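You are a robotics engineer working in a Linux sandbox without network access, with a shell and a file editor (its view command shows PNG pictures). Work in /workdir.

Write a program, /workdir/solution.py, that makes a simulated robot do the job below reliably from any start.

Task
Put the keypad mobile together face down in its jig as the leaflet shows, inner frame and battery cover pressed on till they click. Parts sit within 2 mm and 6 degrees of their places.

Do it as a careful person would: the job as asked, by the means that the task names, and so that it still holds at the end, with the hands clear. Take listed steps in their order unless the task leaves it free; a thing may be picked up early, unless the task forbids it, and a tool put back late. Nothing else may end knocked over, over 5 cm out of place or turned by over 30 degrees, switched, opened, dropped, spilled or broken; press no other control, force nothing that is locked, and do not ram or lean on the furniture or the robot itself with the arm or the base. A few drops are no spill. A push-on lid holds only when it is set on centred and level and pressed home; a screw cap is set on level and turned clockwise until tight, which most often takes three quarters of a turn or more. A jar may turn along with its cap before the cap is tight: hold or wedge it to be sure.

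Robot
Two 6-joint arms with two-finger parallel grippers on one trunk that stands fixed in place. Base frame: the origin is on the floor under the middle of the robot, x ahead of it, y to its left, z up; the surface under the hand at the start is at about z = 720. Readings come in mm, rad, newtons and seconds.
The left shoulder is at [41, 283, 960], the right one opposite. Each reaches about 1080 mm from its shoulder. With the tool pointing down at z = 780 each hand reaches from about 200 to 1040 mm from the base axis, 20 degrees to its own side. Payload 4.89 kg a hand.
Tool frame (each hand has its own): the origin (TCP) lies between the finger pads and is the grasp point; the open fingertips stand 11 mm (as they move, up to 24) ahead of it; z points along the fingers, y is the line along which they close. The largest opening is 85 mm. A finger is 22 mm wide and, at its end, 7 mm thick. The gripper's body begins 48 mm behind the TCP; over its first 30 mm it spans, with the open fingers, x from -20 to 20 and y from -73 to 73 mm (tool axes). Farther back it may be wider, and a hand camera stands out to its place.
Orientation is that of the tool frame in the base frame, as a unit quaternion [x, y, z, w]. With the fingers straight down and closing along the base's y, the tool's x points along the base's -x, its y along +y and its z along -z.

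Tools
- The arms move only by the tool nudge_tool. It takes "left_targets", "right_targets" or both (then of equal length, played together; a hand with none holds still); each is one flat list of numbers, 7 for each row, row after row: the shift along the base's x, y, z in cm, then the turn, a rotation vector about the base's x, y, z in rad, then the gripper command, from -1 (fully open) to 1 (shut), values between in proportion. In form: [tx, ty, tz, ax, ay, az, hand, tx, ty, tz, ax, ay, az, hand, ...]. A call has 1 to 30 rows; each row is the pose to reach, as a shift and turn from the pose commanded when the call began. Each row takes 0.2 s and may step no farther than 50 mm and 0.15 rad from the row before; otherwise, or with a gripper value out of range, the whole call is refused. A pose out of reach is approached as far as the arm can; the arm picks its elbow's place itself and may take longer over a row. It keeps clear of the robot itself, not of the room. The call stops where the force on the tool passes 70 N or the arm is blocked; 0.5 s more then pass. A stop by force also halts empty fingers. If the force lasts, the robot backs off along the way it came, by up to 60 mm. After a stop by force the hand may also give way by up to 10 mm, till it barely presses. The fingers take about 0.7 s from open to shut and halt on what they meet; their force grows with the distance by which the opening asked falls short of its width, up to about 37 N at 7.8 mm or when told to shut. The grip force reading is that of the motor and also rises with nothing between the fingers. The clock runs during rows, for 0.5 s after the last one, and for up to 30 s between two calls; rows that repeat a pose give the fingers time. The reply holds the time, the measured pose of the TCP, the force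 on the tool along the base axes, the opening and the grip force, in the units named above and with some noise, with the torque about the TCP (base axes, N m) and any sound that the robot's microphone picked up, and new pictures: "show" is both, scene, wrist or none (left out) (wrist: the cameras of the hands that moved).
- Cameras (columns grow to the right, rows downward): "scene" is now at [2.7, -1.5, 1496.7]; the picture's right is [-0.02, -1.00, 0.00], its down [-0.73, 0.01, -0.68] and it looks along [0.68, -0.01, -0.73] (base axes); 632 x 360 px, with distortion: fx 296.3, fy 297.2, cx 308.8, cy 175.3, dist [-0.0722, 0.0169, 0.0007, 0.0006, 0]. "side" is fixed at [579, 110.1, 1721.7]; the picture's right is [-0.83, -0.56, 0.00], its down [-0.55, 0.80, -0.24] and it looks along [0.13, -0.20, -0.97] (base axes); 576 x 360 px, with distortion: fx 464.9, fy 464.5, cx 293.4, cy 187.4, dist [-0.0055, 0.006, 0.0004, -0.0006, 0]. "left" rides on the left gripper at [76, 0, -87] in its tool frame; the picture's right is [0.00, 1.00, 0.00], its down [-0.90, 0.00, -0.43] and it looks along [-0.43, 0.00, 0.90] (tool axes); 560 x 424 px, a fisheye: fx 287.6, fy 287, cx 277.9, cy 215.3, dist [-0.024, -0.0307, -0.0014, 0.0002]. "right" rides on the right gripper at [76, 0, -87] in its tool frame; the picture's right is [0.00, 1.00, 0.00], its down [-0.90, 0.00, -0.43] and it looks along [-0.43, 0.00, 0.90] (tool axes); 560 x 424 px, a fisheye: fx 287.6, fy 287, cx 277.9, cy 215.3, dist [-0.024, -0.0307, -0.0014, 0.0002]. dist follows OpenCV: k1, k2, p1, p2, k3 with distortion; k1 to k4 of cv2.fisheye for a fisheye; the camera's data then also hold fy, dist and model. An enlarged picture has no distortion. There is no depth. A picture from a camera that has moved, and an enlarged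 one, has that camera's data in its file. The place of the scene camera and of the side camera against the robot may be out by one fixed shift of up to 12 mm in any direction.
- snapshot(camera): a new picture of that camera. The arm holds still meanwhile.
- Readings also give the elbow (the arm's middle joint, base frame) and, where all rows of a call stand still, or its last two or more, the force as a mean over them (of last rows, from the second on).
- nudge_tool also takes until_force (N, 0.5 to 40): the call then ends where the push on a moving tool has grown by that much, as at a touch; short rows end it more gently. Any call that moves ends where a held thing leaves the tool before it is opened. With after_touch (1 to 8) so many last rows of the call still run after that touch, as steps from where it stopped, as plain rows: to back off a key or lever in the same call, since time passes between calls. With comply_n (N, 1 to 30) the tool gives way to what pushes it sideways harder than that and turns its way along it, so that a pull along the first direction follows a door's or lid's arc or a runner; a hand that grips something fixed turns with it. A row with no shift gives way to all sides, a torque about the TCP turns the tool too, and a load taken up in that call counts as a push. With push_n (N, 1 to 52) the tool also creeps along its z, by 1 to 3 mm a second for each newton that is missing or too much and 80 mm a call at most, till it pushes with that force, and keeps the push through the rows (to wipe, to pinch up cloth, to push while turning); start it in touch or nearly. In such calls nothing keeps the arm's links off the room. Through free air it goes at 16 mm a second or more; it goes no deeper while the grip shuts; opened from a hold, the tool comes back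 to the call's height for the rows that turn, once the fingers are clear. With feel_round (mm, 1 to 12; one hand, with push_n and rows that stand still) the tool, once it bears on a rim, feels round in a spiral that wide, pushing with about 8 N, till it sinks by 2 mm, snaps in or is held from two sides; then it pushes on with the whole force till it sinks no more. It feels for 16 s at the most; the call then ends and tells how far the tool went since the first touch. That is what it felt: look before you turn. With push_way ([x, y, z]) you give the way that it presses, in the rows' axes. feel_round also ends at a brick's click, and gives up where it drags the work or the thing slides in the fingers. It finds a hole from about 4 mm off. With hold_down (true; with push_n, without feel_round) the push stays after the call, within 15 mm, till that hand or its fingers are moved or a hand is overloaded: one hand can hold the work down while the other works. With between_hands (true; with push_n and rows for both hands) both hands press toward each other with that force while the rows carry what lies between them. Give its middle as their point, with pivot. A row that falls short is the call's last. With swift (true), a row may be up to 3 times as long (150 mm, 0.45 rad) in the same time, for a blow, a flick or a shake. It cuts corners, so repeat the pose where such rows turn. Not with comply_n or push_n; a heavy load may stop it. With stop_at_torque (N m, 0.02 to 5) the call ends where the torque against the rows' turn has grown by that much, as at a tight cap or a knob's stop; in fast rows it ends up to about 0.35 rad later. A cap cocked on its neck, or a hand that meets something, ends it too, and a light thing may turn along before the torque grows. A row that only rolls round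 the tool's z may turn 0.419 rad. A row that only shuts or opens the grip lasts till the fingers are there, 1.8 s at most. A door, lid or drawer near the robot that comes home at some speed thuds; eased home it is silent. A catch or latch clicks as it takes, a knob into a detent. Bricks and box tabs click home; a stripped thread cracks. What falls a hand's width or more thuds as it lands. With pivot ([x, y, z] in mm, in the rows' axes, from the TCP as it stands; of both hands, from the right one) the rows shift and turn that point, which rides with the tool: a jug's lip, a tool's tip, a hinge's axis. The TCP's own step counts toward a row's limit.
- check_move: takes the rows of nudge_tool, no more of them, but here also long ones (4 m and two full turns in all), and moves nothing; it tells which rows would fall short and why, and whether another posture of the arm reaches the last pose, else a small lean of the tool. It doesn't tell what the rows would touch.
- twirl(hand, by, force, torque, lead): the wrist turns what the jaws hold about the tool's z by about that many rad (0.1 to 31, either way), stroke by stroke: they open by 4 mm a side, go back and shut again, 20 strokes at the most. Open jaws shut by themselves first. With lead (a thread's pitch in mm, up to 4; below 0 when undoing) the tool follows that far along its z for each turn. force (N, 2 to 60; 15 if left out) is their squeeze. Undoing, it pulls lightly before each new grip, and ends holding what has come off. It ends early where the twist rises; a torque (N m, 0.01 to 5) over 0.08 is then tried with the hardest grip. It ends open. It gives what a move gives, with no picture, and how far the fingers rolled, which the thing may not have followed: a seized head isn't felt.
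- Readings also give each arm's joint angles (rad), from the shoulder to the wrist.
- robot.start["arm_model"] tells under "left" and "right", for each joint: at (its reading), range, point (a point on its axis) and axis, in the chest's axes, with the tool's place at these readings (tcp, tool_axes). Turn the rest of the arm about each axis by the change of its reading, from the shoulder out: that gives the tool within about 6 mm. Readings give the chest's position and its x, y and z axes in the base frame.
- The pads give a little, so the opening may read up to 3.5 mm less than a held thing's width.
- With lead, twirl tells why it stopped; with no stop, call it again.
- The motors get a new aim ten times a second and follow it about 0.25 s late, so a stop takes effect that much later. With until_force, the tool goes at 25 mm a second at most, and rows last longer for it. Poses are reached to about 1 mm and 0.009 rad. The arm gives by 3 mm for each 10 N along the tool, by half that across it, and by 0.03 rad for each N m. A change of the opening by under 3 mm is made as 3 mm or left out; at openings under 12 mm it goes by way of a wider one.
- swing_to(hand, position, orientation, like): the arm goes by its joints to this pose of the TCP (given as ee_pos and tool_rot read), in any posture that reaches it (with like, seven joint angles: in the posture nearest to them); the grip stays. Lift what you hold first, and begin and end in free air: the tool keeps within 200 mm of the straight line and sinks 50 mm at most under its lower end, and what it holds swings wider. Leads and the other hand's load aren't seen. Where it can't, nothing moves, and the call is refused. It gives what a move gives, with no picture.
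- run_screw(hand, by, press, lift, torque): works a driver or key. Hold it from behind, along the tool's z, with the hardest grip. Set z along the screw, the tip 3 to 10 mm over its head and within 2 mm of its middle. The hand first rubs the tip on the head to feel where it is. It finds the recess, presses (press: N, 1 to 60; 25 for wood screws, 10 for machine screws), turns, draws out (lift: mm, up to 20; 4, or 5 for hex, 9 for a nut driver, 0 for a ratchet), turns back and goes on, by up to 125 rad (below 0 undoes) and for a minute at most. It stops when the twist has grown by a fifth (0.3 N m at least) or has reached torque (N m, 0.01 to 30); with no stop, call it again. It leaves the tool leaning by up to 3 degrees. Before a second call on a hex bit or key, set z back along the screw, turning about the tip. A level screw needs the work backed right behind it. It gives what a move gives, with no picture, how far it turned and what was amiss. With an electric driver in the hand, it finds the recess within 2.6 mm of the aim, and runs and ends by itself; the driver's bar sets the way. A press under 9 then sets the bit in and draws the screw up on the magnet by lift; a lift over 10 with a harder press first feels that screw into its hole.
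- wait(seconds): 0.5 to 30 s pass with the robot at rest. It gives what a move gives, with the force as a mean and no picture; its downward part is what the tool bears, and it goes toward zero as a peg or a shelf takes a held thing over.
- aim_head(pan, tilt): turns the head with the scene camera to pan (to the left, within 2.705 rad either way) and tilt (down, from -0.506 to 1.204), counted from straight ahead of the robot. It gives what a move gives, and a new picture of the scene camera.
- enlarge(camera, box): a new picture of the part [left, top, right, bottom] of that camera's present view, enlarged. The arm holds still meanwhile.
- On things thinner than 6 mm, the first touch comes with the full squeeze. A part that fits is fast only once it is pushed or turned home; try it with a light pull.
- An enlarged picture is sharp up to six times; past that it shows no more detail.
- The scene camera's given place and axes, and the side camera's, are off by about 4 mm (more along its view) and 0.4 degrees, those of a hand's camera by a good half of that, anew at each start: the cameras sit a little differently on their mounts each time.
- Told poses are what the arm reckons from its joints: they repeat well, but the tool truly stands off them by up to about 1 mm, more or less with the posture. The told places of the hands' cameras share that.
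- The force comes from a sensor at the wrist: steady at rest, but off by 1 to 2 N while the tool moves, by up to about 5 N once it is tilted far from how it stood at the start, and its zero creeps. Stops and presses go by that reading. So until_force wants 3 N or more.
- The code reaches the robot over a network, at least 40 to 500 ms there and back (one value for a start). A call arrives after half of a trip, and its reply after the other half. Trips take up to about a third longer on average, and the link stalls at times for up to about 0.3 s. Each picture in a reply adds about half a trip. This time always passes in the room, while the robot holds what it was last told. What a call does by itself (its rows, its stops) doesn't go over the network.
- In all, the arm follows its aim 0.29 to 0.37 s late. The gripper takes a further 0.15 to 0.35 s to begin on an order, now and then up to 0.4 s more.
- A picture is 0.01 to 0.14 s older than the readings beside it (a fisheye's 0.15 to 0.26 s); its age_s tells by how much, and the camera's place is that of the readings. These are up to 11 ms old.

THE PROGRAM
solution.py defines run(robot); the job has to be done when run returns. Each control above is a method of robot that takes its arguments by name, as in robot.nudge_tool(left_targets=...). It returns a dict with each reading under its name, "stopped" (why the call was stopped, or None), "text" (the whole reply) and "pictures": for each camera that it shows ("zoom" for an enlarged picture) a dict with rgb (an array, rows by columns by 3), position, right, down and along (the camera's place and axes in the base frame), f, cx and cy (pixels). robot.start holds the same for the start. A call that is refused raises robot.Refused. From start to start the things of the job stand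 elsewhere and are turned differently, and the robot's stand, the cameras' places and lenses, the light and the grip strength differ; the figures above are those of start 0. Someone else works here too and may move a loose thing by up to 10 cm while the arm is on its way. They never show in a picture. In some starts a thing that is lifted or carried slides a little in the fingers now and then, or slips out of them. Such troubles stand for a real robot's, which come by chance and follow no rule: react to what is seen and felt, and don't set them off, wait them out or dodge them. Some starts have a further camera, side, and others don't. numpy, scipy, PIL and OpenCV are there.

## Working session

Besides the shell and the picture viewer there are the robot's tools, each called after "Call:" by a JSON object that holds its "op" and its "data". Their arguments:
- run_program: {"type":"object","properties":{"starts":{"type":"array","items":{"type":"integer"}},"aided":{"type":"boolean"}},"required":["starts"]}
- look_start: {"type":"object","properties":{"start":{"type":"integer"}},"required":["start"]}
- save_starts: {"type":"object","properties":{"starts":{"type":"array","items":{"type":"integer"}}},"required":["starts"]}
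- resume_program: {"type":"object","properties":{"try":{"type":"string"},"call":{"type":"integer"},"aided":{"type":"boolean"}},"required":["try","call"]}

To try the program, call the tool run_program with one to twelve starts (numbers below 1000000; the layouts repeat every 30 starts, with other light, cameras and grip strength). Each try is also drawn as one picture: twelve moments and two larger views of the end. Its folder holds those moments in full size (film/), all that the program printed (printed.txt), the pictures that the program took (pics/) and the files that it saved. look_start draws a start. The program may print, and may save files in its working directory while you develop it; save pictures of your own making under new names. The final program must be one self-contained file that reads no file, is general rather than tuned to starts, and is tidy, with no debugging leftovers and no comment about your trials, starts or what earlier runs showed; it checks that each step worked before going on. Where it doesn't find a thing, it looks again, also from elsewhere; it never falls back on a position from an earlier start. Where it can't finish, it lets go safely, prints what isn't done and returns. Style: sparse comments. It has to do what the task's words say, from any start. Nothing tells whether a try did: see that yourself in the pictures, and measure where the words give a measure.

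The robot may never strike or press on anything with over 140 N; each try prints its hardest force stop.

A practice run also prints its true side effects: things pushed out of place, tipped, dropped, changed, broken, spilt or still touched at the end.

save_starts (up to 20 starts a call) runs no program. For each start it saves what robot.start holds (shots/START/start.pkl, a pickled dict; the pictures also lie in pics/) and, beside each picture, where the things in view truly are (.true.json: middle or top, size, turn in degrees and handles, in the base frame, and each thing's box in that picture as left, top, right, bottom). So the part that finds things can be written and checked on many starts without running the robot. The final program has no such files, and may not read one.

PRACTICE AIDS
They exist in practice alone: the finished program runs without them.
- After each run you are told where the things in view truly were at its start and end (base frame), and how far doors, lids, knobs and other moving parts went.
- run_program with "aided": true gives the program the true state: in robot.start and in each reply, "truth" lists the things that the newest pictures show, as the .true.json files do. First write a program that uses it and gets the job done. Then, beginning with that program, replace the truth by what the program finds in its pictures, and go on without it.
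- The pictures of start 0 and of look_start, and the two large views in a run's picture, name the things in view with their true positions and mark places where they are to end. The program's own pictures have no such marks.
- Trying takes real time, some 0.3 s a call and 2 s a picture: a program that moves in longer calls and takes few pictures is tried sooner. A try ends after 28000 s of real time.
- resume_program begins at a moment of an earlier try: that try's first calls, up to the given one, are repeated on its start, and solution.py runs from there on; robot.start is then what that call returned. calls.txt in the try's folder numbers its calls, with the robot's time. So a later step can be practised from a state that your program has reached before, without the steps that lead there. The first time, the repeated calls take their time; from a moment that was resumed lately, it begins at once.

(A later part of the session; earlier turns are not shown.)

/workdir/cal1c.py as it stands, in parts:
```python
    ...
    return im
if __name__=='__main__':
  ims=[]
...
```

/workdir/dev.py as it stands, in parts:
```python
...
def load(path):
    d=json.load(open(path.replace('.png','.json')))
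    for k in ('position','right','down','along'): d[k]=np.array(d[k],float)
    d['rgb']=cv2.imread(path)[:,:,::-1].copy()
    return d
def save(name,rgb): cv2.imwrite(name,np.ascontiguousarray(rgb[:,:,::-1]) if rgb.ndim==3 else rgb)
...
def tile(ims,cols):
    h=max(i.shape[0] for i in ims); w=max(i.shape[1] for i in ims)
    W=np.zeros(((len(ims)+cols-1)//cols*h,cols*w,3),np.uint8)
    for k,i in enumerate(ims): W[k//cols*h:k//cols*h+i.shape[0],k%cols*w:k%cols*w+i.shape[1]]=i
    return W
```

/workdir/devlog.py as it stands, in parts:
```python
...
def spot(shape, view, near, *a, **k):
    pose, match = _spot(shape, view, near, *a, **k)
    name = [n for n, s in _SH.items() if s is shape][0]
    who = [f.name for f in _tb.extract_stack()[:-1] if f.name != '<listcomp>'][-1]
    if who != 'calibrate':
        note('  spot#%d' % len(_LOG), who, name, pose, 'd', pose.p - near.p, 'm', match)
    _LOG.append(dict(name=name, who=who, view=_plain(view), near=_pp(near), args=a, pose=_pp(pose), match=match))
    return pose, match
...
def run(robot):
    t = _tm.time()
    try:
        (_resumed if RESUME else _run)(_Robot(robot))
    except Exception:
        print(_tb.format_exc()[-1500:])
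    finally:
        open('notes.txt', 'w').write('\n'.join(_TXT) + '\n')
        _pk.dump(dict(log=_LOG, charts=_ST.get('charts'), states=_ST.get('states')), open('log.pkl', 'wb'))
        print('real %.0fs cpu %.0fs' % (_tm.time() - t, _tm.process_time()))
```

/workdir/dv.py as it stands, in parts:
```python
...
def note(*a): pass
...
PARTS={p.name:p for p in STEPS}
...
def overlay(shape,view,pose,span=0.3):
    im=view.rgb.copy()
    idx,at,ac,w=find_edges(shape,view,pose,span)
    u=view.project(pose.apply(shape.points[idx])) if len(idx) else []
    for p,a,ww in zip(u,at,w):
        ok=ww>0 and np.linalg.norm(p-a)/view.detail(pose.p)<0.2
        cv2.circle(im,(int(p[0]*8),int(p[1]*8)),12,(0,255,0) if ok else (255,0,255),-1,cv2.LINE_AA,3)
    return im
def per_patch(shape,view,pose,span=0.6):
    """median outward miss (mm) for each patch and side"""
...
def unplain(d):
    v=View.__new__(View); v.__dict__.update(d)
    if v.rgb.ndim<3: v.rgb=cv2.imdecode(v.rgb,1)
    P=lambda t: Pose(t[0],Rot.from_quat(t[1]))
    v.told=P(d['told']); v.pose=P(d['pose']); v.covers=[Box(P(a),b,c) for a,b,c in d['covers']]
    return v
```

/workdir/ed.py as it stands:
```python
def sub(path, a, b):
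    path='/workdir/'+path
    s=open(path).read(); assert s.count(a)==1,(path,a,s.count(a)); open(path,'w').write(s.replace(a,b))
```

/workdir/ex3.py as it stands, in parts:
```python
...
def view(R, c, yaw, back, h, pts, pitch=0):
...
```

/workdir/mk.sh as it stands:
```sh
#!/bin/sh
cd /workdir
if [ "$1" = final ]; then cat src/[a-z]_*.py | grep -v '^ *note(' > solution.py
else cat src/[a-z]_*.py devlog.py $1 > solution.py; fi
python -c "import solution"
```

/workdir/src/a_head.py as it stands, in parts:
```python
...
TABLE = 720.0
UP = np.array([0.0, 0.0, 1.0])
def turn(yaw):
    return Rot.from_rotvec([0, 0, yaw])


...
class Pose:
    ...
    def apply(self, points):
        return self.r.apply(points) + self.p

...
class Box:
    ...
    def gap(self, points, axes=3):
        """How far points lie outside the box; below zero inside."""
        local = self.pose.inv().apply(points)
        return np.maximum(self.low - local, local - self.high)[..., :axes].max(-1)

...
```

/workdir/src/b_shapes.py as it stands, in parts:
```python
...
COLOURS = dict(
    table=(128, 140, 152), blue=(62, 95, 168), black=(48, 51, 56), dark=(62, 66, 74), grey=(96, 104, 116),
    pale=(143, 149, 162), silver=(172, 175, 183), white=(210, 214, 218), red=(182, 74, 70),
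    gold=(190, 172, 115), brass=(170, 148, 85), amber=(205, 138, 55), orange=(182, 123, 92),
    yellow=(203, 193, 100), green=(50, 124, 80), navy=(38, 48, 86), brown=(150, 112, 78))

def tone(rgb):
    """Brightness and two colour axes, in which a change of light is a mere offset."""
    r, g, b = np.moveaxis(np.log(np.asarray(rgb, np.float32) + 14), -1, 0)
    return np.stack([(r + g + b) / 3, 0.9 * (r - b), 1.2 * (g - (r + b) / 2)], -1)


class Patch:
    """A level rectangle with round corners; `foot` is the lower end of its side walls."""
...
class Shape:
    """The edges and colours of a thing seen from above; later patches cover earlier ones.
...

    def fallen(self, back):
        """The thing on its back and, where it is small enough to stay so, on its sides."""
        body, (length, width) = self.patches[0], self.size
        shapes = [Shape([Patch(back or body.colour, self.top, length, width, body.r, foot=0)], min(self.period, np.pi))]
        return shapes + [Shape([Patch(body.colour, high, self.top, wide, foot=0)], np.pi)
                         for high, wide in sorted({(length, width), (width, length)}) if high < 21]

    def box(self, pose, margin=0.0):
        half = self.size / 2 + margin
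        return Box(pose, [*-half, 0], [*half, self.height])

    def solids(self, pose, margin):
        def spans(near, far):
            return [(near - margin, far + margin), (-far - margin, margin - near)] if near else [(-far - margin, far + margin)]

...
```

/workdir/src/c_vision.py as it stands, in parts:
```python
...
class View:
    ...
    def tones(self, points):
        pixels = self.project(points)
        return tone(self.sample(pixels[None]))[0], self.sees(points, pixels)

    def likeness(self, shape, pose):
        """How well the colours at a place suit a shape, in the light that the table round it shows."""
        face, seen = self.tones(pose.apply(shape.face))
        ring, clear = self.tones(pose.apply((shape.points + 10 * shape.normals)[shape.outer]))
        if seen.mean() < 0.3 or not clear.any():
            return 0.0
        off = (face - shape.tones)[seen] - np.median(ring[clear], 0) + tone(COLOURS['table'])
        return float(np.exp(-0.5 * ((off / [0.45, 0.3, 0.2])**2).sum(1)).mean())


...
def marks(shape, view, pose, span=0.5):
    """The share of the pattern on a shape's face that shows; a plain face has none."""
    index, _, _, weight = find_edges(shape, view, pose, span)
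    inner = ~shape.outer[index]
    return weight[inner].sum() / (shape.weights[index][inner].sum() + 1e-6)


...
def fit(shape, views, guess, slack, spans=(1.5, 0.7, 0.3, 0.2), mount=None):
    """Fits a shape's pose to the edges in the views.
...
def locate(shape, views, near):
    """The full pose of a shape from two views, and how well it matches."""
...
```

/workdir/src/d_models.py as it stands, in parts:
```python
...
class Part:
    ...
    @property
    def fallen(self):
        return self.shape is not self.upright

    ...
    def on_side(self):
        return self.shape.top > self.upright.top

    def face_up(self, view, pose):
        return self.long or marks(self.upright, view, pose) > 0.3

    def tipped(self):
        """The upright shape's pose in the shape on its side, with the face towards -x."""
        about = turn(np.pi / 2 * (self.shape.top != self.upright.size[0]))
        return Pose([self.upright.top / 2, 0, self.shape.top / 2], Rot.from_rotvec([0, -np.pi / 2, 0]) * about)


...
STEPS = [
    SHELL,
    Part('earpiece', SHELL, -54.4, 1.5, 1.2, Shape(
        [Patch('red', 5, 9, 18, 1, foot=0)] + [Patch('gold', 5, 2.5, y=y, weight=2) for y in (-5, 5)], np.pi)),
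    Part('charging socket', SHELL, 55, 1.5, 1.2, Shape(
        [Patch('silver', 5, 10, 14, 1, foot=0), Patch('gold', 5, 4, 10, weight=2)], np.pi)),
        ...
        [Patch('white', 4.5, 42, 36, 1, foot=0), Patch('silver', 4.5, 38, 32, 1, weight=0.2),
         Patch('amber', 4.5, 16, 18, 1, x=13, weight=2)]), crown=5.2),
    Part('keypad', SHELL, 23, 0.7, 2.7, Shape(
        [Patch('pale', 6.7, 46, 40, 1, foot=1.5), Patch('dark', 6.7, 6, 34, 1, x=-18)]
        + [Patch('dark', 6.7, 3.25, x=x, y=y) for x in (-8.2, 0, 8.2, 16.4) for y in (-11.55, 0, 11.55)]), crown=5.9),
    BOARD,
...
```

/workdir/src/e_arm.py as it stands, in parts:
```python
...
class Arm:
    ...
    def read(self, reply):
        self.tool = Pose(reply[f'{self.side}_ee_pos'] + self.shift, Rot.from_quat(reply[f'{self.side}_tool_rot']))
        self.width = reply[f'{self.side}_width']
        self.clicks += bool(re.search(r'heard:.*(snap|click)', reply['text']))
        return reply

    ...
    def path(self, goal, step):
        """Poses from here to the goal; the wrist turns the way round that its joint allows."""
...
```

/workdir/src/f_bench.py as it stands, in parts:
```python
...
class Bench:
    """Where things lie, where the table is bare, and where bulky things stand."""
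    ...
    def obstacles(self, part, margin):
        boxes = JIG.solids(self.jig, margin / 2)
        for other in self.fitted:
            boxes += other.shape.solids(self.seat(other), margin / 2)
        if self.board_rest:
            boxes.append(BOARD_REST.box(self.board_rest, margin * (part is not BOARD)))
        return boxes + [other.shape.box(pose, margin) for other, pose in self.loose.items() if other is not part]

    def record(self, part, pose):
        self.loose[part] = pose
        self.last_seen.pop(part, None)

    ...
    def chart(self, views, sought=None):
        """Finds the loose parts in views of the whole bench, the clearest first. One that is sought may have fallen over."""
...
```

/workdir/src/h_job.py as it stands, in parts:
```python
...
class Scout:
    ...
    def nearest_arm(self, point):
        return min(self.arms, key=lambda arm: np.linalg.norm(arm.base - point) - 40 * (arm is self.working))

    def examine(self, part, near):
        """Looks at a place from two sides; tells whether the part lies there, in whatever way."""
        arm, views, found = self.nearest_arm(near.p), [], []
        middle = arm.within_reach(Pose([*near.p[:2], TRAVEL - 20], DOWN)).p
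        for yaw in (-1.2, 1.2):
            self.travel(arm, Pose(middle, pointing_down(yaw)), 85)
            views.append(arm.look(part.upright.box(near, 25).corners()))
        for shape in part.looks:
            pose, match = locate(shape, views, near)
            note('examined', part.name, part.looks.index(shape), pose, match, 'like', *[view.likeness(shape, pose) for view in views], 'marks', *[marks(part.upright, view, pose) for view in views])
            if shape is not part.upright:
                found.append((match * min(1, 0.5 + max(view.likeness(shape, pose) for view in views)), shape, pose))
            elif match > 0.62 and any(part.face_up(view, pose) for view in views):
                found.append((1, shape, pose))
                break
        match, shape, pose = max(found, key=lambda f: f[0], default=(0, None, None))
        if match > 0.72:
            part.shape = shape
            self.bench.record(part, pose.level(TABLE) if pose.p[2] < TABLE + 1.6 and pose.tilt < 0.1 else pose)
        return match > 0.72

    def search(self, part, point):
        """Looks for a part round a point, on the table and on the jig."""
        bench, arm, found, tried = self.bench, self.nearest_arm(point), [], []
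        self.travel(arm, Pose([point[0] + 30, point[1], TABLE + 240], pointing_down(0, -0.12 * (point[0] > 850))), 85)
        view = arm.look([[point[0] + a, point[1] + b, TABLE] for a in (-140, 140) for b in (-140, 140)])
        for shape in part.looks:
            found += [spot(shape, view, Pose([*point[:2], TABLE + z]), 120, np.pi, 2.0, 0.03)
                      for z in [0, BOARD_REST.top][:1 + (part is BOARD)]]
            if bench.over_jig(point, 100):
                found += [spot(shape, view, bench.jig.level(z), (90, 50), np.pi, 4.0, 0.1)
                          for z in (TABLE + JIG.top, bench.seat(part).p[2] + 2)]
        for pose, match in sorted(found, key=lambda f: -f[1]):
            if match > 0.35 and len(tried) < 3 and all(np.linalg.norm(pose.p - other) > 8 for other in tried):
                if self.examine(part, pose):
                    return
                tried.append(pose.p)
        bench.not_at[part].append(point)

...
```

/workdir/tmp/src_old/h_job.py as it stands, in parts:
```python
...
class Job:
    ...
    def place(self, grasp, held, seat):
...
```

View /workdir/tmp/a.png

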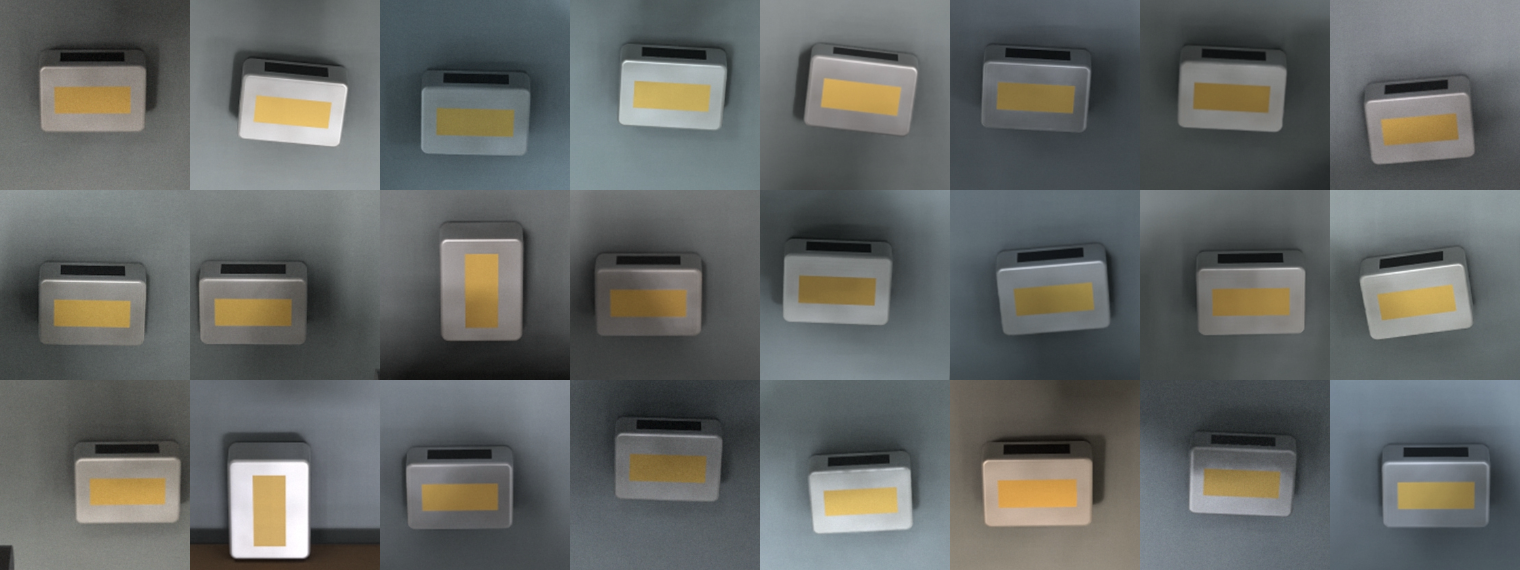

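```bash
cd /workdir && python - <<'E'
from ed import sub
s=open('/workdir/src/b_shapes.py').read()
a=s.index("    def fallen(self"); b=s.index("    def box(self")
s=s[:a]+'''    def fallen(self, back):
        """The thing on its back and, where it is small enough to stay so, on its sides."""
        body, (length, width) = self.patches[0], self.size
        back = Shape(back or [Patch(body.colour, self.top, length, width, body.r, foot=0)], min(self.period, np.pi))
        if not body.core.any():
            heights = np.linspace(0, 0.95, 9)
            sides = [[Patch(body.colour, body.r * (1 + h), self.top, width * np.sqrt(1 - h * h), foot=body.r * (1 - h))
                      for h in heights]]
        else:
            sides = [[Patch(body.colour, high, self.top, wide, foot=0)]
                     for high, wide in sorted({(length, width), (width, length)}) if high < 21]
        return [back] + [Shape(side, np.pi) for side in sides]

'''+s[b:]
open('/workdir/src/b_shapes.py','w').write(s)
sub('src/d_models.py',"""        return self.shape.top > self.upright.top
""","""        return self.shape.height > self.upright.height + 1
""")
sub('src/d_models.py',"""        about = turn(np.pi / 2 * (self.shape.top != self.upright.size[0]))
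        return Pose([self.upright.top / 2, 0, self.shape.top / 2],""","""        about = turn(np.pi / 2 * (self.shape.height != self.upright.size[0]))
        return Pose([self.upright.top / 2, 0, self.shape.height / 2],""")
sub('src/d_models.py',"view, pose) > 0.3","view, pose) > 0.45")
sub('src/d_models.py',"x=13, weight=2)]), crown=5.2),","x=13, weight=2)]), crown=5.2,\n         back=[Patch('white', 4.5, 42, 36, 1, foot=0), Patch('black', 4.5, 38, 32, 1)]),")
sub('src/d_models.py',"for y in (-11.55, 0, 11.55)]), crown=5.9),","for y in (-11.55, 0, 11.55)]), crown=5.9,\n         back=[Patch('pale', 5.2, 46, 40, 1, foot=0), Patch('dark', 6.7, 41, 35, 2)]),")
sub('src/f_bench.py','''    def record(self, part, pose):''','''    def can_lie(self, part, shape, pose):
        """Whether something would bear a part in that pose, and nothing else is in its place."""
        boxes, middle = self.obstacles(part, 0), pose.apply(shape.height / 2 * UP)
        under = [box.pose.p[2] + box.high[2] for box in boxes if box.gap(middle, 2) < shape.size.max() / 2 + 3]
        return TABLE - 2 < pose.p[2] < max(under + [TABLE + 4]) + 4 and all(box.gap(middle) > -1 for box in boxes)

    def record(self, part, pose):''')
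s=open('/workdir/src/h_job.py').read()
a=s.index("        for shape in part.looks:\n            pose, match = locate"); b=s.index("    def search(self")
s=s[:a]+'''        for shape in part.looks:
            pose, match = locate(shape, views, near)
            note('examined', part.name, part.looks.index(shape), pose, match, 'like', *[view.likeness(shape, pose) for view in views], 'marks', *[marks(part.upright, view, pose) for view in views], bench.can_lie(part, shape, pose))
            if not bench.can_lie(part, shape, pose):
                continue
            level = pose.p[2] < TABLE + 1.6 and pose.tilt < 0.13
            pose = pose.level(TABLE) if level else pose
            if shape is not part.upright:
                match *= min(1, 0.5 + max(view.likeness(shape, pose) for view in views))
                found.append((match - 0.1 * (not level), shape, pose))
            elif match > 0.62 and any(part.face_up(view, pose) for view in views):
                found.append((match, shape, pose))
                break
        match, shape, pose = max(found, key=lambda f: f[0], default=(0, None, None))
        if match > 0.62:
            part.shape = shape
            bench.record(part, pose)
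        return match > 0.62

'''+s[b:]
s=s.replace("        arm, views, found = self.nearest_arm(near.p), [], []","        bench, arm, views, found = self.bench, self.nearest_arm(near.p), [], []")
open('/workdir/src/h_job.py','w').write(s)
E
cat > tmp/m3.py <<'E'
import sys; sys.path.insert(0,'/workdir')
from dv import *
np.set_printoptions(precision=1,suppress=True)
P=lambda t: Pose(t[0],Rot.from_quat(t[1]))
L=pickle.load(open('/workdir/runs/045_start31/log.pkl','rb'))['log']
ims=[]
for i,name in ((178,'vibration motor'),(522,'keypad'),(74,'charging socket')):
    views=[unplain(L[i]['view']),unplain(L[i+1]['view'])]
    for k,s in enumerate(PARTS[name].looks):
        pose,m=locate(s,views,P(L[i]['near']))
        print(name,k,pose.p,round(np.degrees(pose.yaw)),round(np.degrees(pose.tilt),1),'m %.2f'%m,[round(v.likeness(s,pose),2) for v in views])
        if (name,k) in (('vibration motor',2),('keypad',1),('charging socket',2)):
            ims+=[overlay(s,v,pose) for v in views]
            if name=='keypad': print([per_patch(s,v,pose,1.2) for v in views])
e=L[355]; v=unplain(e['view']); s=PARTS['display'].looks[1]
pose,m=spot(s,v,P(e['near']),*e['args']); print(pose.p,m,per_patch(s,v,pose,1.2))
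e=L[177]; v=unplain(e['view']); s=PARTS['vibration motor'].looks[2]
pose,m=spot(s,v,P(e['near']),*e['args']); print(pose.p,m)
save('/workdir/tmp/a.png',tile([im[90:470,90:470] for im in ims],4))
E
python tmp/m3.py
```

```text
vibration motor 0 [ 880.5 -323.   720.7] 81 6.9 m 0.23 [0.29, 0.15]
vibration motor 1 [ 880.2 -321.8  722.2] 81 7.4 m 0.33 [0.22, 0.22]
vibration motor 2 [ 879.3 -323.1  720.9] 85 0.5 m 0.77 [0.19, 0.21]
keypad 0 [589.1  38.6 716.5] -90 1.6 m 0.63 [0.45, 0.4]
keypad 1 [589.1  38.6 717.9] -90 1.9 m 0.73 [0.74, 0.85]
[{np.int64(0): array([ nan, -0. ,  nan,  0.2]), np.int64(1): array([ 0.7,  0.9, -0.1, -0.2])}, {np.int64(0): array([ 0., nan, nan,  0.]), np.int64(1): array([-0.3, -0.3, -0. , -0.4])}]
charging socket 0 [680.8 -51.8 722.3] -90 6.8 m 0.56 [0.58, 0.38]
charging socket 1 [679.8 -53.5 729.9] -90 4.3 m 0.50 [0.79, 0.58]
charging socket 2 [681.  -49.3 720. ] -90 8.3 m 0.74 [0.63, 0.62]
charging socket 3 [680.5 -51.5 716.7] -90 3.5 m 0.69 [0.54, 0.49]
[ 639.3 -134.3  719.1] 1.0 {np.int64(0): array([0.2, 0.1, nan, 0. ]), np.int64(1): array([-0.1, -0.1, -0. , -0.2])}
[ 867.2 -225.1  720. ] 0.40300932856286037
```

View /workdir/tmp/a.png

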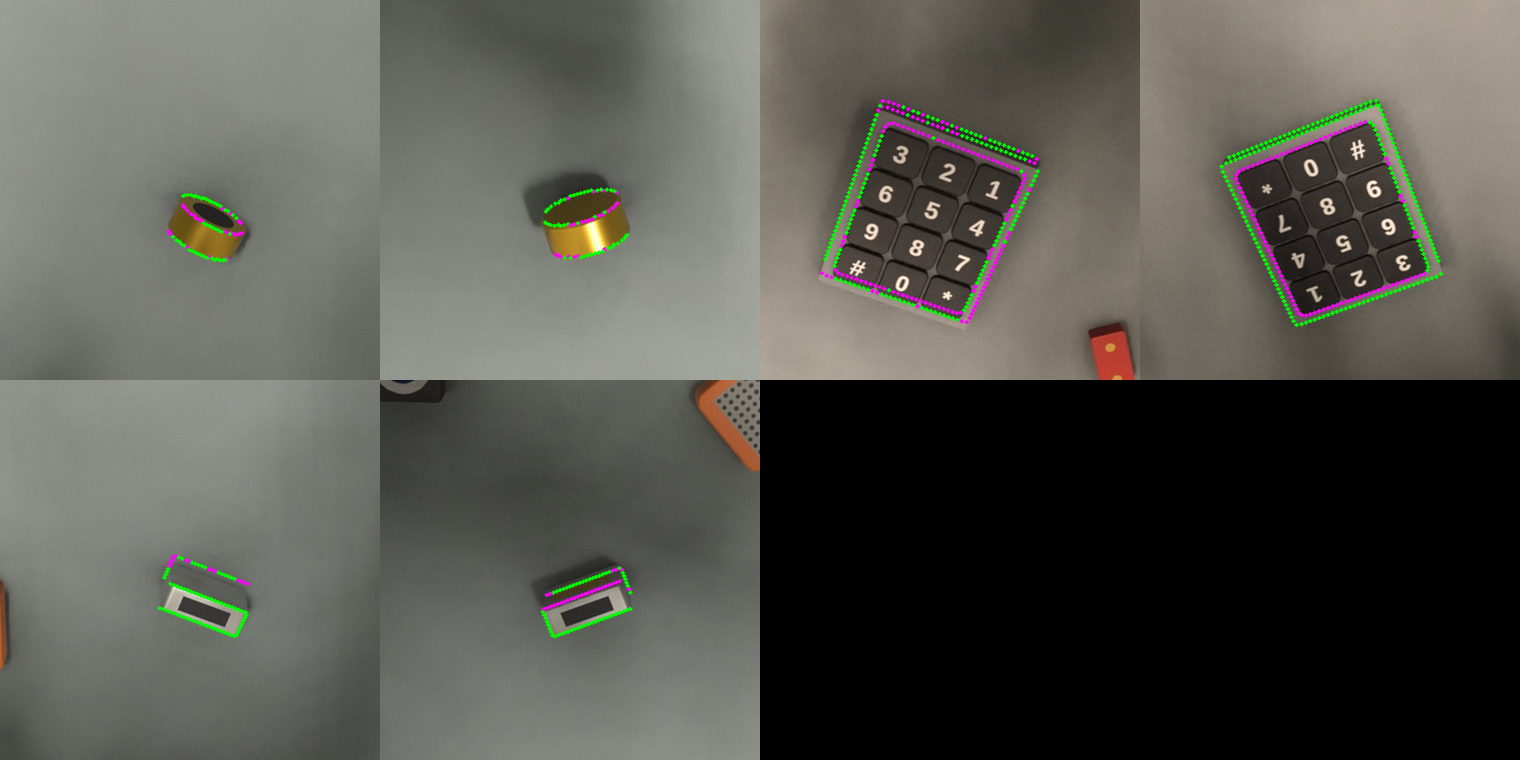

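```bash
cd /workdir && python - <<'E'
from ed import sub
sub('src/b_shapes.py',"""            heights = np.linspace(0, 0.95, 9)
            sides = [[Patch(body.colour, body.r * (1 + h), self.top, width * np.sqrt(1 - h * h), foot=body.r * (1 - h))
                      for h in heights]]
""","""            slices = [Patch(body.colour, body.r * (1 + h), self.top, width * np.sqrt(1 - h * h), foot=body.r * (1 - h))
                      for h in np.linspace(0, 0.95, 9)]
            sides = [[Patch(body.colour, 1.5 * body.r, self.top, width, weight=0)] + slices]
""")
sub('src/d_models.py',"self.shape.height != self.upright.size[0]","abs(self.shape.height - self.upright.size[0]) > 1")
sub('src/h_job.py',"pose.tilt < 0.13","pose.tilt < 0.2")
E
cat > tmp/m4.py <<'E'
import sys; sys.path.insert(0,'/workdir')
from dv import *
from collections import defaultdict
np.set_printoptions(precision=2,suppress=True)
P=lambda t: Pose(t[0],Rot.from_quat(t[1]))
def body(v,s,pose):
    face,seen=v.tones(pose.apply(s.face)); ring,clear=v.tones(pose.apply((s.points+10*s.normals)[s.outer]))
    m=seen&(np.abs(s.tones-tone(COLOURS[s.patches[0].colour])).sum(1)<1e-4)
    return np.median(face[m],0)-np.median(ring[clear],0)+tone(COLOURS['table']) if m.any() else None
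def rgb(t):
    m,a,b=t; d=a/0.9; e=b/1.2; mid=m-e/3
    return np.exp([mid+d/2,mid+e,mid-d/2])-14
M=defaultdict(list)
for f in glob.glob('/workdir/runs/042_*/log.pkl')+glob.glob('/workdir/runs/032_*/log.pkl'):
    for e in pickle.load(open(f,'rb'))['log']:
        if e['who']=='aim_at' and e['match']>0.8 and e['name'] in ('earpiece','charging socket','vibration motor','torch lamp','ringer','camera'):
            t=body(unplain(e['view']),PARTS[e['name']].upright,P(e['pose']))
            if t is not None: M[e['name']].append(t)
for n in M: print(n,len(M[n]),rgb(np.median(M[n],0)).round(),np.std(M[n],0),COLOURS[PARTS[n].upright.patches[0].colour])
L=pickle.load(open('/workdir/runs/045_start31/log.pkl','rb'))['log']
for i,n,k in ((177,'vibration motor',2),(68,'charging socket',2)):
    print(n,rgb(body(unplain(L[i]['view']),PARTS[n].looks[k],P(L[i]['pose']))).round())
views=[unplain(L[i]['view']) for i in (522,523)]
for t,z,l,w in ((2.6,6.7,41,35),(2.6,5.5,41,35),(2.6,6.7,41.6,35),(3,6.7,41.6,35.4),(2.6,4.5,41.6,35)):
    s=Shape([Patch('pale',t,46,40,1,foot=0),Patch('dark',z,l,w,2,foot=t)],np.pi)
    pose,m=locate(s,views,P(L[522]['near'])); print(t,z,l,w,pose.p,round(m,2),[per_patch(s,v,pose,1.2)[1] for v in views])
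E
python tmp/m4.py
```

```text
earpiece 29 [191.  80.  78.] [0.18 0.14 0.06] (182, 74, 70)
charging socket 25 [177. 182. 192.] [0.17 0.01 0.  ] (172, 175, 183)
camera 25 [53. 56. 62.] [0.1  0.01 0.01] (48, 51, 56)
vibration motor 27 [186. 152.  54.] [0.18 0.02 0.01] (170, 148, 85)
torch lamp 26 [221. 197.  60.] [0.15 0.11 0.06] (203, 193, 100)
ringer 23 [210. 115.  63.] [0.11 0.07 0.03] (182, 123, 92)
vibration motor [172. 163. 110.]
charging socket [162. 168. 184.]
2.6 6.7 41 35 [589.03  38.19 719.83] 0.54 [array([  nan,  0.  , -0.05, -0.49]), array([-0.07,   nan, -0.2 , -0.63])]
2.6 5.5 41 35 [589.01  37.36 720.74] 0.56 [array([  nan, -0.05, -0.19, -0.52]), array([-0.  ,   nan,  0.1 , -0.68])]
2.6 6.7 41.6 35 [589.01  37.67 720.88] 0.54 [array([  nan, -0.49, -0.41, -0.53]), array([-1.1 ,   nan, -0.25, -0.52])]
3 6.7 41.6 35.4 [589.03  38.26 719.3 ] 0.52 [array([  nan, -0.01, -0.33, -0.67]), array([-0.15,   nan, -0.46, -0.5 ])]
2.6 4.5 41.6 35 [589.04  38.83 719.48] 0.58 [array([  nan,  1.09, -0.12, -0.06]), array([-0.01,   nan, -0.24, -0.28])]
```

```bash
cd /workdir && cat > tmp/m5.py <<'E'
import sys; sys.path.insert(0,'/workdir')
from dv import *
np.set_printoptions(precision=2,suppress=True)
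L=pickle.load(open('/workdir/runs/045_start31/log.pkl','rb'))['log']
views=[unplain(L[i]['view']) for i in (522,523)]
R=[]
for t,dz,l,w in product((3,4,5.2),(1,2,3),(40,41,42),(34,35)):
    s=Shape([Patch('pale',t,46,40,1,foot=0),Patch('dark',t+dz,l,w,2,foot=t)],np.pi)
    pose,m,_,_=fit(s,views,Pose([589,38.5,720.3],turn(-np.pi/2)),[2,2,0.5,0.02,0.02,0.05],(2.5,1.5,.7,.5,.4)); R.append((m,t,dz,l,w,pose))
R.sort(key=lambda r:-r[0])
for r in R[:5]: print(np.round(r[:5],2),r[5].p,np.degrees(r[5].tilt))
m,t,dz,l,w,pose=R[0]; s=Shape([Patch('pale',t,46,40,1,foot=0),Patch('dark',t+dz,l,w,2,foot=t)],np.pi)
save('/workdir/tmp/a.png',np.hstack([cv2.resize(overlay(s,v,pose)[130:450,130:450],(640,640)) for v in views]))
E
python tmp/m5.py
```

```text
[ 0.88  4.    2.   40.   34.  ] [588.83  37.73 721.11] 0.3039468060290765
[ 0.87  5.2   2.   40.   34.  ] [588.78  37.79 720.03] 0.21411727704648972
[ 0.77  4.    1.   40.   34.  ] [588.81  37.73 721.13] 0.28926048239849367
[ 0.76  5.2   3.   40.   34.  ] [588.74  37.78 720.08] 0.14924400784362143
[ 0.75  5.2   1.   40.   34.  ] [588.76  37.8  720.14] 0.157753866986747
```

View /workdir/tmp/a.png

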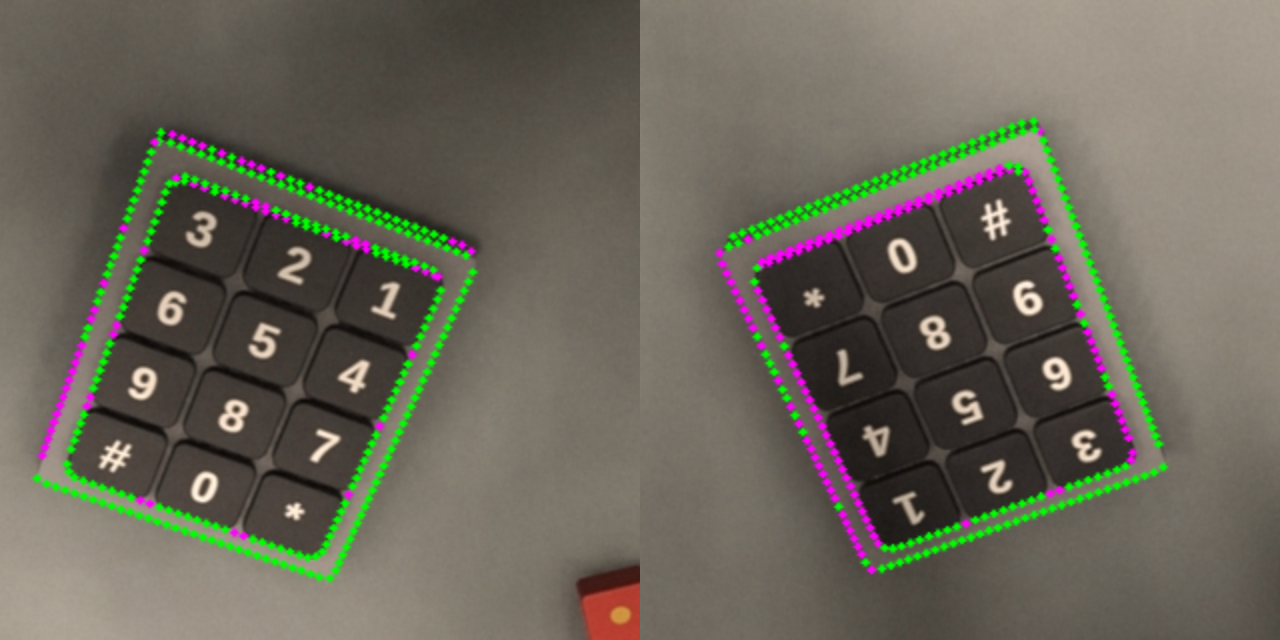

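```bash
cd /workdir && nproc && python - <<'E'
from ed import sub
sub('src/d_models.py',"Patch('pale', 5.2, 46, 40, 1, foot=0), Patch('dark', 6.7, 41, 35, 2)","Patch('pale', 4.7, 46, 40, 1, foot=0), Patch('dark', 6.7, 40, 34, 2, foot=4.7)")
sub('src/b_shapes.py',"brass=(170, 148, 85)","brass=(178, 150, 68)")
sub('src/b_shapes.py',"orange=(182, 123, 92)","orange=(196, 119, 77)")
sub('src/b_shapes.py',"yellow=(203, 193, 100)","yellow=(212, 195, 78)")
E
cat > tmp/c1.py <<'E'
import sys,os; sys.path.insert(0,'/workdir'); os.environ['OMP_NUM_THREADS']='1'
import dv; from dv import *
import re
from multiprocessing import Pool
cv2.setNumThreads(1)
P=lambda t: Pose(t[0],Rot.from_quat(t[1]))
def one(f):
    views,jig=pickle.load(open(f,'rb'))['charts'][0]
    b=Bench(); b.jig=P(jig); S={}
    dv.note=lambda *a: S.__setitem__(a[1],a[2])
    b.chart([unplain(v) for v in views])
    old={m[1]:(float(m[2]),np.array(m[3].split(),float)) for m in re.finditer(r'\[39\]   charted (.+?) (\d\.\d\d) \[(.+?)\]',open(f.replace('log.pkl','notes.txt')).read())}
    out=f.split('/')[3]
    for p in STEPS:
        if p not in b.loose: out+=' MISSING '+p.name
        elif p.name in old and np.linalg.norm((b.loose[p].p-old[p.name][1])[:2])>4: out+=' MOVED '+p.name
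        if p.name in ('vibration motor','torch lamp','ringer') and p.name in S and p.name in old: out+=' %.2f>%.2f'%(old[p.name][0],S[p.name])
    return out
if __name__=='__main__':
    for l in Pool(os.cpu_count()).imap(one,sorted(glob.glob('/workdir/runs/042_*/log.pkl'))): print(l,flush=True)
E
time python tmp/c1.py; python tmp/m3.py | grep -v "np.int64(0): array(\[ *nan"
```

```text
2
042_start12 0.55>0.41 0.63>0.49 0.72>0.67
042_start13 0.58>0.41 0.63>0.35 0.74>0.69
042_start14 0.74>0.71 0.54>0.39 0.61>0.55
042_start15 0.64>0.53 0.57>0.33 0.78>0.73
042_start16 0.65>0.47 0.63>0.46 0.51>0.49
042_start17
042_start18 0.52>0.33 0.56>0.31 0.65>0.59
042_start19 0.72>0.60 0.77>0.54 0.66>0.60
042_start30 0.66>0.54 0.67>0.44 0.77>0.71
042_start31 0.70>0.61 0.61>0.54 0.72>0.66
042_start36 0.77>0.61 0.68>0.52 0.72>0.64
042_start41 0.78>0.70 0.69>0.50 0.75>0.72
vibration motor 0 [ 881.5 -326.2  713.2] 81 2.3 m 0.25 [0.32, 0.33]
vibration motor 1 [ 880.2 -321.8  722.2] 81 7.4 m 0.33 [0.33, 0.36]
vibration motor 2 [ 879.4 -323.1  720.9] 85 0.4 m 0.78 [0.61, 0.52]
keypad 0 [589.1  38.6 716.5] -90 1.6 m 0.63 [0.45, 0.4]
keypad 1 [588.8  37.8 720.5] -90 0.1 m 0.90 [0.9, 0.83]
charging socket 0 [680.8 -51.8 722.3] -90 6.8 m 0.56 [0.58, 0.38]
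charging socket 1 [679.8 -53.5 729.9] -90 4.3 m 0.50 [0.79, 0.58]
charging socket 2 [681.  -49.3 720. ] -90 8.3 m 0.74 [0.63, 0.62]
charging socket 3 [680.5 -51.5 716.7] -90 3.5 m 0.69 [0.54, 0.49]
[ 639.3 -134.3  719.1] 1.0 {np.int64(0): array([0.2, 0.1, nan, 0. ]), np.int64(1): array([-0.1, -0.1, -0. , -0.2])}
[ 881.6 -324.1  720. ] 0.42028985507246375
real	5m56.758s
user	11m42.658s
sys	0m1.415s
```

```bash
cd /workdir && python - <<'E'
from ed import sub
sub('src/b_shapes.py',"brass=(178, 150, 68)","brass=(170, 148, 85)")
sub('src/b_shapes.py',"orange=(196, 119, 77)","orange=(182, 123, 92)")
sub('src/b_shapes.py',"yellow=(212, 195, 78)","yellow=(203, 193, 100)")
sub('src/c_vision.py',"""        return float(np.exp(-0.5 * ((off /""","""        # Colours are richer from near by.
        hue = (shape.tones[seen] - tone(COLOURS['table'])) * [0, 1, 1]
        off -= hue * np.clip((off * hue).sum(1) / ((hue**2).sum(1) + 1e-6), 0, 0.7)[:, None]
        return float(np.exp(-0.5 * ((off /""")
E
python tmp/m3.py | grep -v "np.int64(0): array(\[ *nan"; time python tmp/c1.py
```

```text
vibration motor 0 [ 880.5 -323.   720.7] 81 6.9 m 0.23 [0.39, 0.28]
vibration motor 1 [ 880.2 -321.8  722.2] 81 7.4 m 0.33 [0.42, 0.47]
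vibration motor 2 [ 879.4 -323.1  720.9] 85 0.4 m 0.78 [0.78, 0.71]
keypad 0 [589.1  38.6 716.5] -90 1.6 m 0.63 [0.45, 0.4]
keypad 1 [588.8  37.8 720.5] -90 0.1 m 0.90 [0.9, 0.83]
charging socket 0 [680.8 -51.8 722.3] -90 6.8 m 0.56 [0.58, 0.38]
charging socket 1 [679.8 -53.5 729.9] -90 4.3 m 0.50 [0.79, 0.58]
charging socket 2 [681.  -49.3 720. ] -90 8.3 m 0.74 [0.63, 0.62]
charging socket 3 [680.5 -51.5 716.7] -90 3.5 m 0.69 [0.54, 0.49]
[ 639.3 -134.3  719.1] 1.0 {np.int64(0): array([0.2, 0.1, nan, 0. ]), np.int64(1): array([-0.1, -0.1, -0. , -0.2])}
[ 881.6 -324.1  720. ] 0.42028985507246375
042_start12 0.55>0.57 0.63>0.69 0.72>0.72
042_start13 0.58>0.59 0.63>0.63 0.74>0.75
042_start14 0.74>0.79 0.54>0.58 0.61>0.61
042_start15 0.64>0.66 0.57>0.58 0.78>0.79
042_start16 0.65>0.66 0.63>0.65 0.51>0.52
042_start17
042_start18 0.52>0.53 0.56>0.57 0.65>0.66
042_start19 0.72>0.74 0.77>0.79 0.66>0.66
042_start30 0.66>0.68 0.67>0.70 0.77>0.77
042_start31 0.70>0.73 0.61>0.65 0.72>0.73
042_start36 0.77>0.78 0.68>0.74 0.72>0.72
042_start41 0.78>0.82 0.69>0.75 0.75>0.76
real	6m18.021s
user	12m24.925s
sys	0m2.813s
```

```bash
cd /workdir && sed -i "s/^RESUME=.*/RESUME=('042_start18',47)/; s/^NAMES=.*/NAMES=['charging socket','vibration motor','camera','display','keypad','charging socket','vibration motor','camera','torch lamp']/" tmp/e4.py && grep -n "== front" runs/042_start18/notes.txt && ./mk.sh tmp/e4.py
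```

```text
19:[47] == front shell
```

Call:
{"op": "resume_program", "data": {"try": "042_start18", "call": 47}}

```text
start 18: the program ran to its end; ended at 2191 s after 851 calls; force stops 0; side effects: none; picture: runs/046_start18/film.png
truly, at the start (base frame, mm): blue front shell middle [759.0, -128.0, 725.0], turned -95.0 degrees; red earpiece middle [659.0, 133.0, 722.0], turned 42.0 degrees; white display middle [935.0, 273.0, 722.0], turned -100.0 degrees; grey keypad middle [785.0, 212.0, 723.0], turned -59.0 degrees; green main board middle [973.0, 84.0, 730.0], turned -92.0 degrees; yellow torch lamp middle [750.0, 25.0, 723.0], turned -44.0 degrees; black phone camera middle [816.0, -80.0, 723.0], turned 163.0 degrees; gold vibration motor middle [744.0, 150.0, 723.0], turned -126.0 degrees; orange ringer middle [974.0, -47.0, 723.0], turned 119.0 degrees; keypad mobile battery middle [908.0, -68.0, 723.0], turned 149.0 degrees; grey inner frame middle [634.0, 18.0, 725.0], turned -73.0 degrees; blue battery cover middle [638.0, 313.0, 724.0], turned -110.0 degrees; brown mailer right inner wall middle [722.0, 467.0, 721.0], turned to 0.0 degrees (shut 90.0, open 0.0); brown mailer right wall top middle [722.0, 499.0, 721.0], turned to 0.0 degrees (shut 90.0, open 0.0); return label middle [873.0, 405.0, 795.0], turned -90.0 degrees; brown mailer right front ear middle [637.0, 540.0, 721.0], turned to -0.0 degrees (shut 90.0, open 0.0)
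truly, at the end (base frame, mm): blue front shell middle [759.0, -128.0, 725.0], turned -95.0 degrees; red earpiece middle [659.0, 133.0, 722.0], turned 42.0 degrees; silver charging socket middle [729.0, 74.0, 722.0], turned 90.0 degrees; white display middle [702.0, 224.0, 722.0], turned -91.0 degrees; grey keypad middle [780.0, 203.0, 723.0], turned -90.0 degrees; green main board middle [973.0, 84.0, 730.0], turned -92.0 degrees; yellow torch lamp middle [760.0, 41.0, 723.0], turned -90.0 degrees; black phone camera middle [690.0, 120.0, 723.0], turned 91.0 degrees; gold vibration motor middle [700.0, 39.0, 723.0], turned -116.0 degrees; orange ringer middle [974.0, -47.0, 723.0], turned 119.0 degrees; keypad mobile battery middle [908.0, -68.0, 723.0], turned 149.0 degrees; grey inner frame middle [635.0, 17.0, 725.0], turned -74.0 degrees; blue battery cover middle [638.0, 313.0, 724.0], turned -110.0 degrees; return label middle [873.0, 405.0, 795.0], turned -90.0 degrees; keypad mobile leaflet middle [1140.0, 139.0, 853.0], turned -83.0 degrees; label feeder middle [916.0, 405.0, 757.0], turned -90.0 degrees
truly, parts that move: brown mailer right inner wall turns from 90 (shut) to 0 (open) degrees: 0 at the start, 0 to 0 on the way, 0 at the end; brown mailer right wall top turns from 90 (shut) to 0 (open) degrees: 0 at the start, 0 to 0 on the way, 0 at the end; brown mailer right front ear turns from 90 (shut) to 0 (open) degrees: -0 at the start, -0 to -0 on the way, -0 at the end; brown mailer front wall turns from 90 (shut) to 0 (open) degrees: 0 at the start, 0 to 0 on the way, 0 at the end; brown mailer right outer wall turns from 90 (shut) to 0 (open) degrees: -0 at the start, -0 to -0 on the way, -0 at the end; brown mailer right lid wing turns from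 90 (shut) to 0 (open) degrees: 0 at the start, 0 to 0 on the way, 0 at the end
charging socket [0]
vibration motor [2, 2, 0]
camera [0]
display [1, 0]
keypad [1, 1, 0]
charging socket [2, 0]
   trouble the fingers missed the vibration motor
vibration motor [2, 0]
camera [0]
torch lamp [0]
real 2175s cpu 685s
```

```bash
cd /workdir && cut -c1-150 runs/046_start18/notes.txt | grep "==\|examined\|TROUBLE\|face\|rolled\|plan_roll 100\|STOP" | awk '!/examined/ || ($0 ~ / 0\.[6-9][0-9] like| 1\.00 like/)' | cut -c1-125; grep "aim_at" runs/046_start18/notes.txt | awk '{print $NF}' | sort | head -5 | tr '\n' ' '
```

```text
[47] == charging socket
[79] rolled [-0.41 -0.38  0.31]
[92] examined charging socket 2 [809.32  10.83 728.7 ] y-180.0 t2.0 0.81 like 0.84 0.81 marks 0.07 0.06 False
[92] examined charging socket 3 [809.81   9.31 725.27] y179.6 t5.7 0.86 like 0.86 0.86 marks 0.06 0.08 False
[100] examined charging socket 0 [728.61  76.22 720.19] y-89.8 t0.9 0.80 like 0.93 0.98 marks 1.00 1.00 True
[100] == vibration motor
[114] rolled [ 0.11 -0.56  0.39]
[168] examined vibration motor 2 [750.25 152.45 719.88] y-87.4 t0.3 0.73 like 0.76 0.89 marks 0.35 0.00 True
[191] face 0.75 1.00
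[202] rolled [0.02 0.62 0.59]
[216] examined vibration motor 0 [710.59  37.68 720.15] y0.0 t1.0 0.69 like 0.93 0.88 marks 0.85 1.00 True
[216] == camera
[228] examined camera 1 [759.26 -74.02 720.32] y-5.1 t5.9 0.80 like 0.02 0.03 marks 0.07 0.22 False
[228] examined camera 2 [768.82 -87.55 703.8 ] y-94.9 t11.0 0.75 like 0.06 0.21 marks 0.17 0.09 False
[236] examined camera 0 [816.19 -79.63 721.13] y-16.8 t2.4 0.91 like 0.94 0.87 marks 1.00 1.00 True
[266] rolled [0.47 0.13 1.18]
[279] examined camera 0 [690.51 105.05 720.55] y0.4 t1.1 0.96 like 0.92 0.92 marks 1.00 1.00 True
[279] == display
[279] plan_roll 100 None
[306] rolled [0.13 0.01 0.77]
[319] examined display 0 [701.56 207.34 720.31] y89.0 t0.2 0.69 like 0.01 0.01 marks 0.19 0.19 True
[319] examined display 1 [701.55 207.32 720.36] y89.0 t0.0 1.00 like 0.82 0.83 marks 0.19 0.19 True
[332] rolled [0.11 0.2  0.07]
[345] examined display 0 [701.88 223.64 720.46] y-90.9 t0.2 0.99 like 0.92 0.94 marks 0.92 1.00 True
[345] == keypad
[345] plan_roll 100 None
[375] rolled [-0.17 -0.05  0.35]
[388] examined keypad 0 [779.76 200.17 718.08] y-88.5 t0.2 0.60 like 0.43 0.46 marks 0.29 0.39 True
[388] examined keypad 1 [779.74 200.14 720.07] y-88.4 t0.2 0.89 like 0.88 0.89 marks 0.19 0.19 True
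[416] rolled [0.53 0.68 1.01]
[429] examined keypad 0 [779.79 202.88 719.81] y-89.6 t0.2 0.93 like 0.95 0.97 marks 1.00 1.00 True
[429] == charging socket
[441] rolled [0.14 0.14 0.19]
[454] examined charging socket 2 [729.17  76.43 719.54] y-89.8 t2.6 0.78 like 0.61 0.61 marks 0.09 0.04 True
[459] face 0.86 1.00
[467] rolled [-0.23  0.38  0.21]
[480] examined charging socket 3 [811.48 127.17 715.5 ] y0.3 t10.6 0.74 like 0.88 0.73 marks 0.02 0.35 False
[488] examined charging socket 1 [811.46   9.88 731.8 ] y-179.0 t5.5 0.60 like 0.69 0.74 marks 0.07 0.00 False
[488] examined charging socket 2 [810.69  12.24 728.47] y-179.7 t9.5 0.82 like 0.81 0.89 marks 0.31 0.49 False
[488] examined charging socket 3 [815.7    7.47 716.23] y-90.8 t10.3 0.64 like 0.84 0.69 marks 0.02 0.03 False
[496] examined charging socket 0 [728.73  74.06 720.04] y-89.9 t1.2 0.87 like 0.94 0.98 marks 1.00 1.00 True
[496] == vibration motor
[508]   STOP stopped in row 3 (left hand): the held thing left the tool; the commanded pose is now the measured one
[510] TROUBLE the fingers missed the vibration motor
[547] rolled [-0.47  1.19  0.19]
[568] examined vibration motor 2 [807.01   5.69 741.45] y179.9 t14.0 0.70 like 0.39 0.16 marks 0.07 0.09 True
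[754] examined vibration motor 2 [699.4   43.2  719.87] y-80.5 t3.9 0.72 like 0.89 0.91 marks 0.34 0.00 True
[760] face 0.74 1.00
[770] rolled [-0.15 -0.52  0.29]
[784] examined vibration motor 0 [700.04  39.21 720.01] y0.0 t0.6 0.94 like 0.94 0.89 marks 1.00 1.00 True
[784] == camera
[795] examined camera 0 [690.63 105.16 719.55] y0.3 t0.7 0.99 like 0.92 0.92 marks 1.00 1.00 True
[810] rolled [-0.27  0.08  1.28]
[823] examined camera 0 [689.82 120.41 719.76] y1.4 t1.0 0.97 like 0.92 0.92 marks 1.00 1.00 True
[823] == torch lamp
[840] plan_roll 100 None
[855] plan_roll 100 None
[869] plan_roll 100 None
[883] plan_roll 100 None
0.70 0.71 0.74 0.77 0.80 
```

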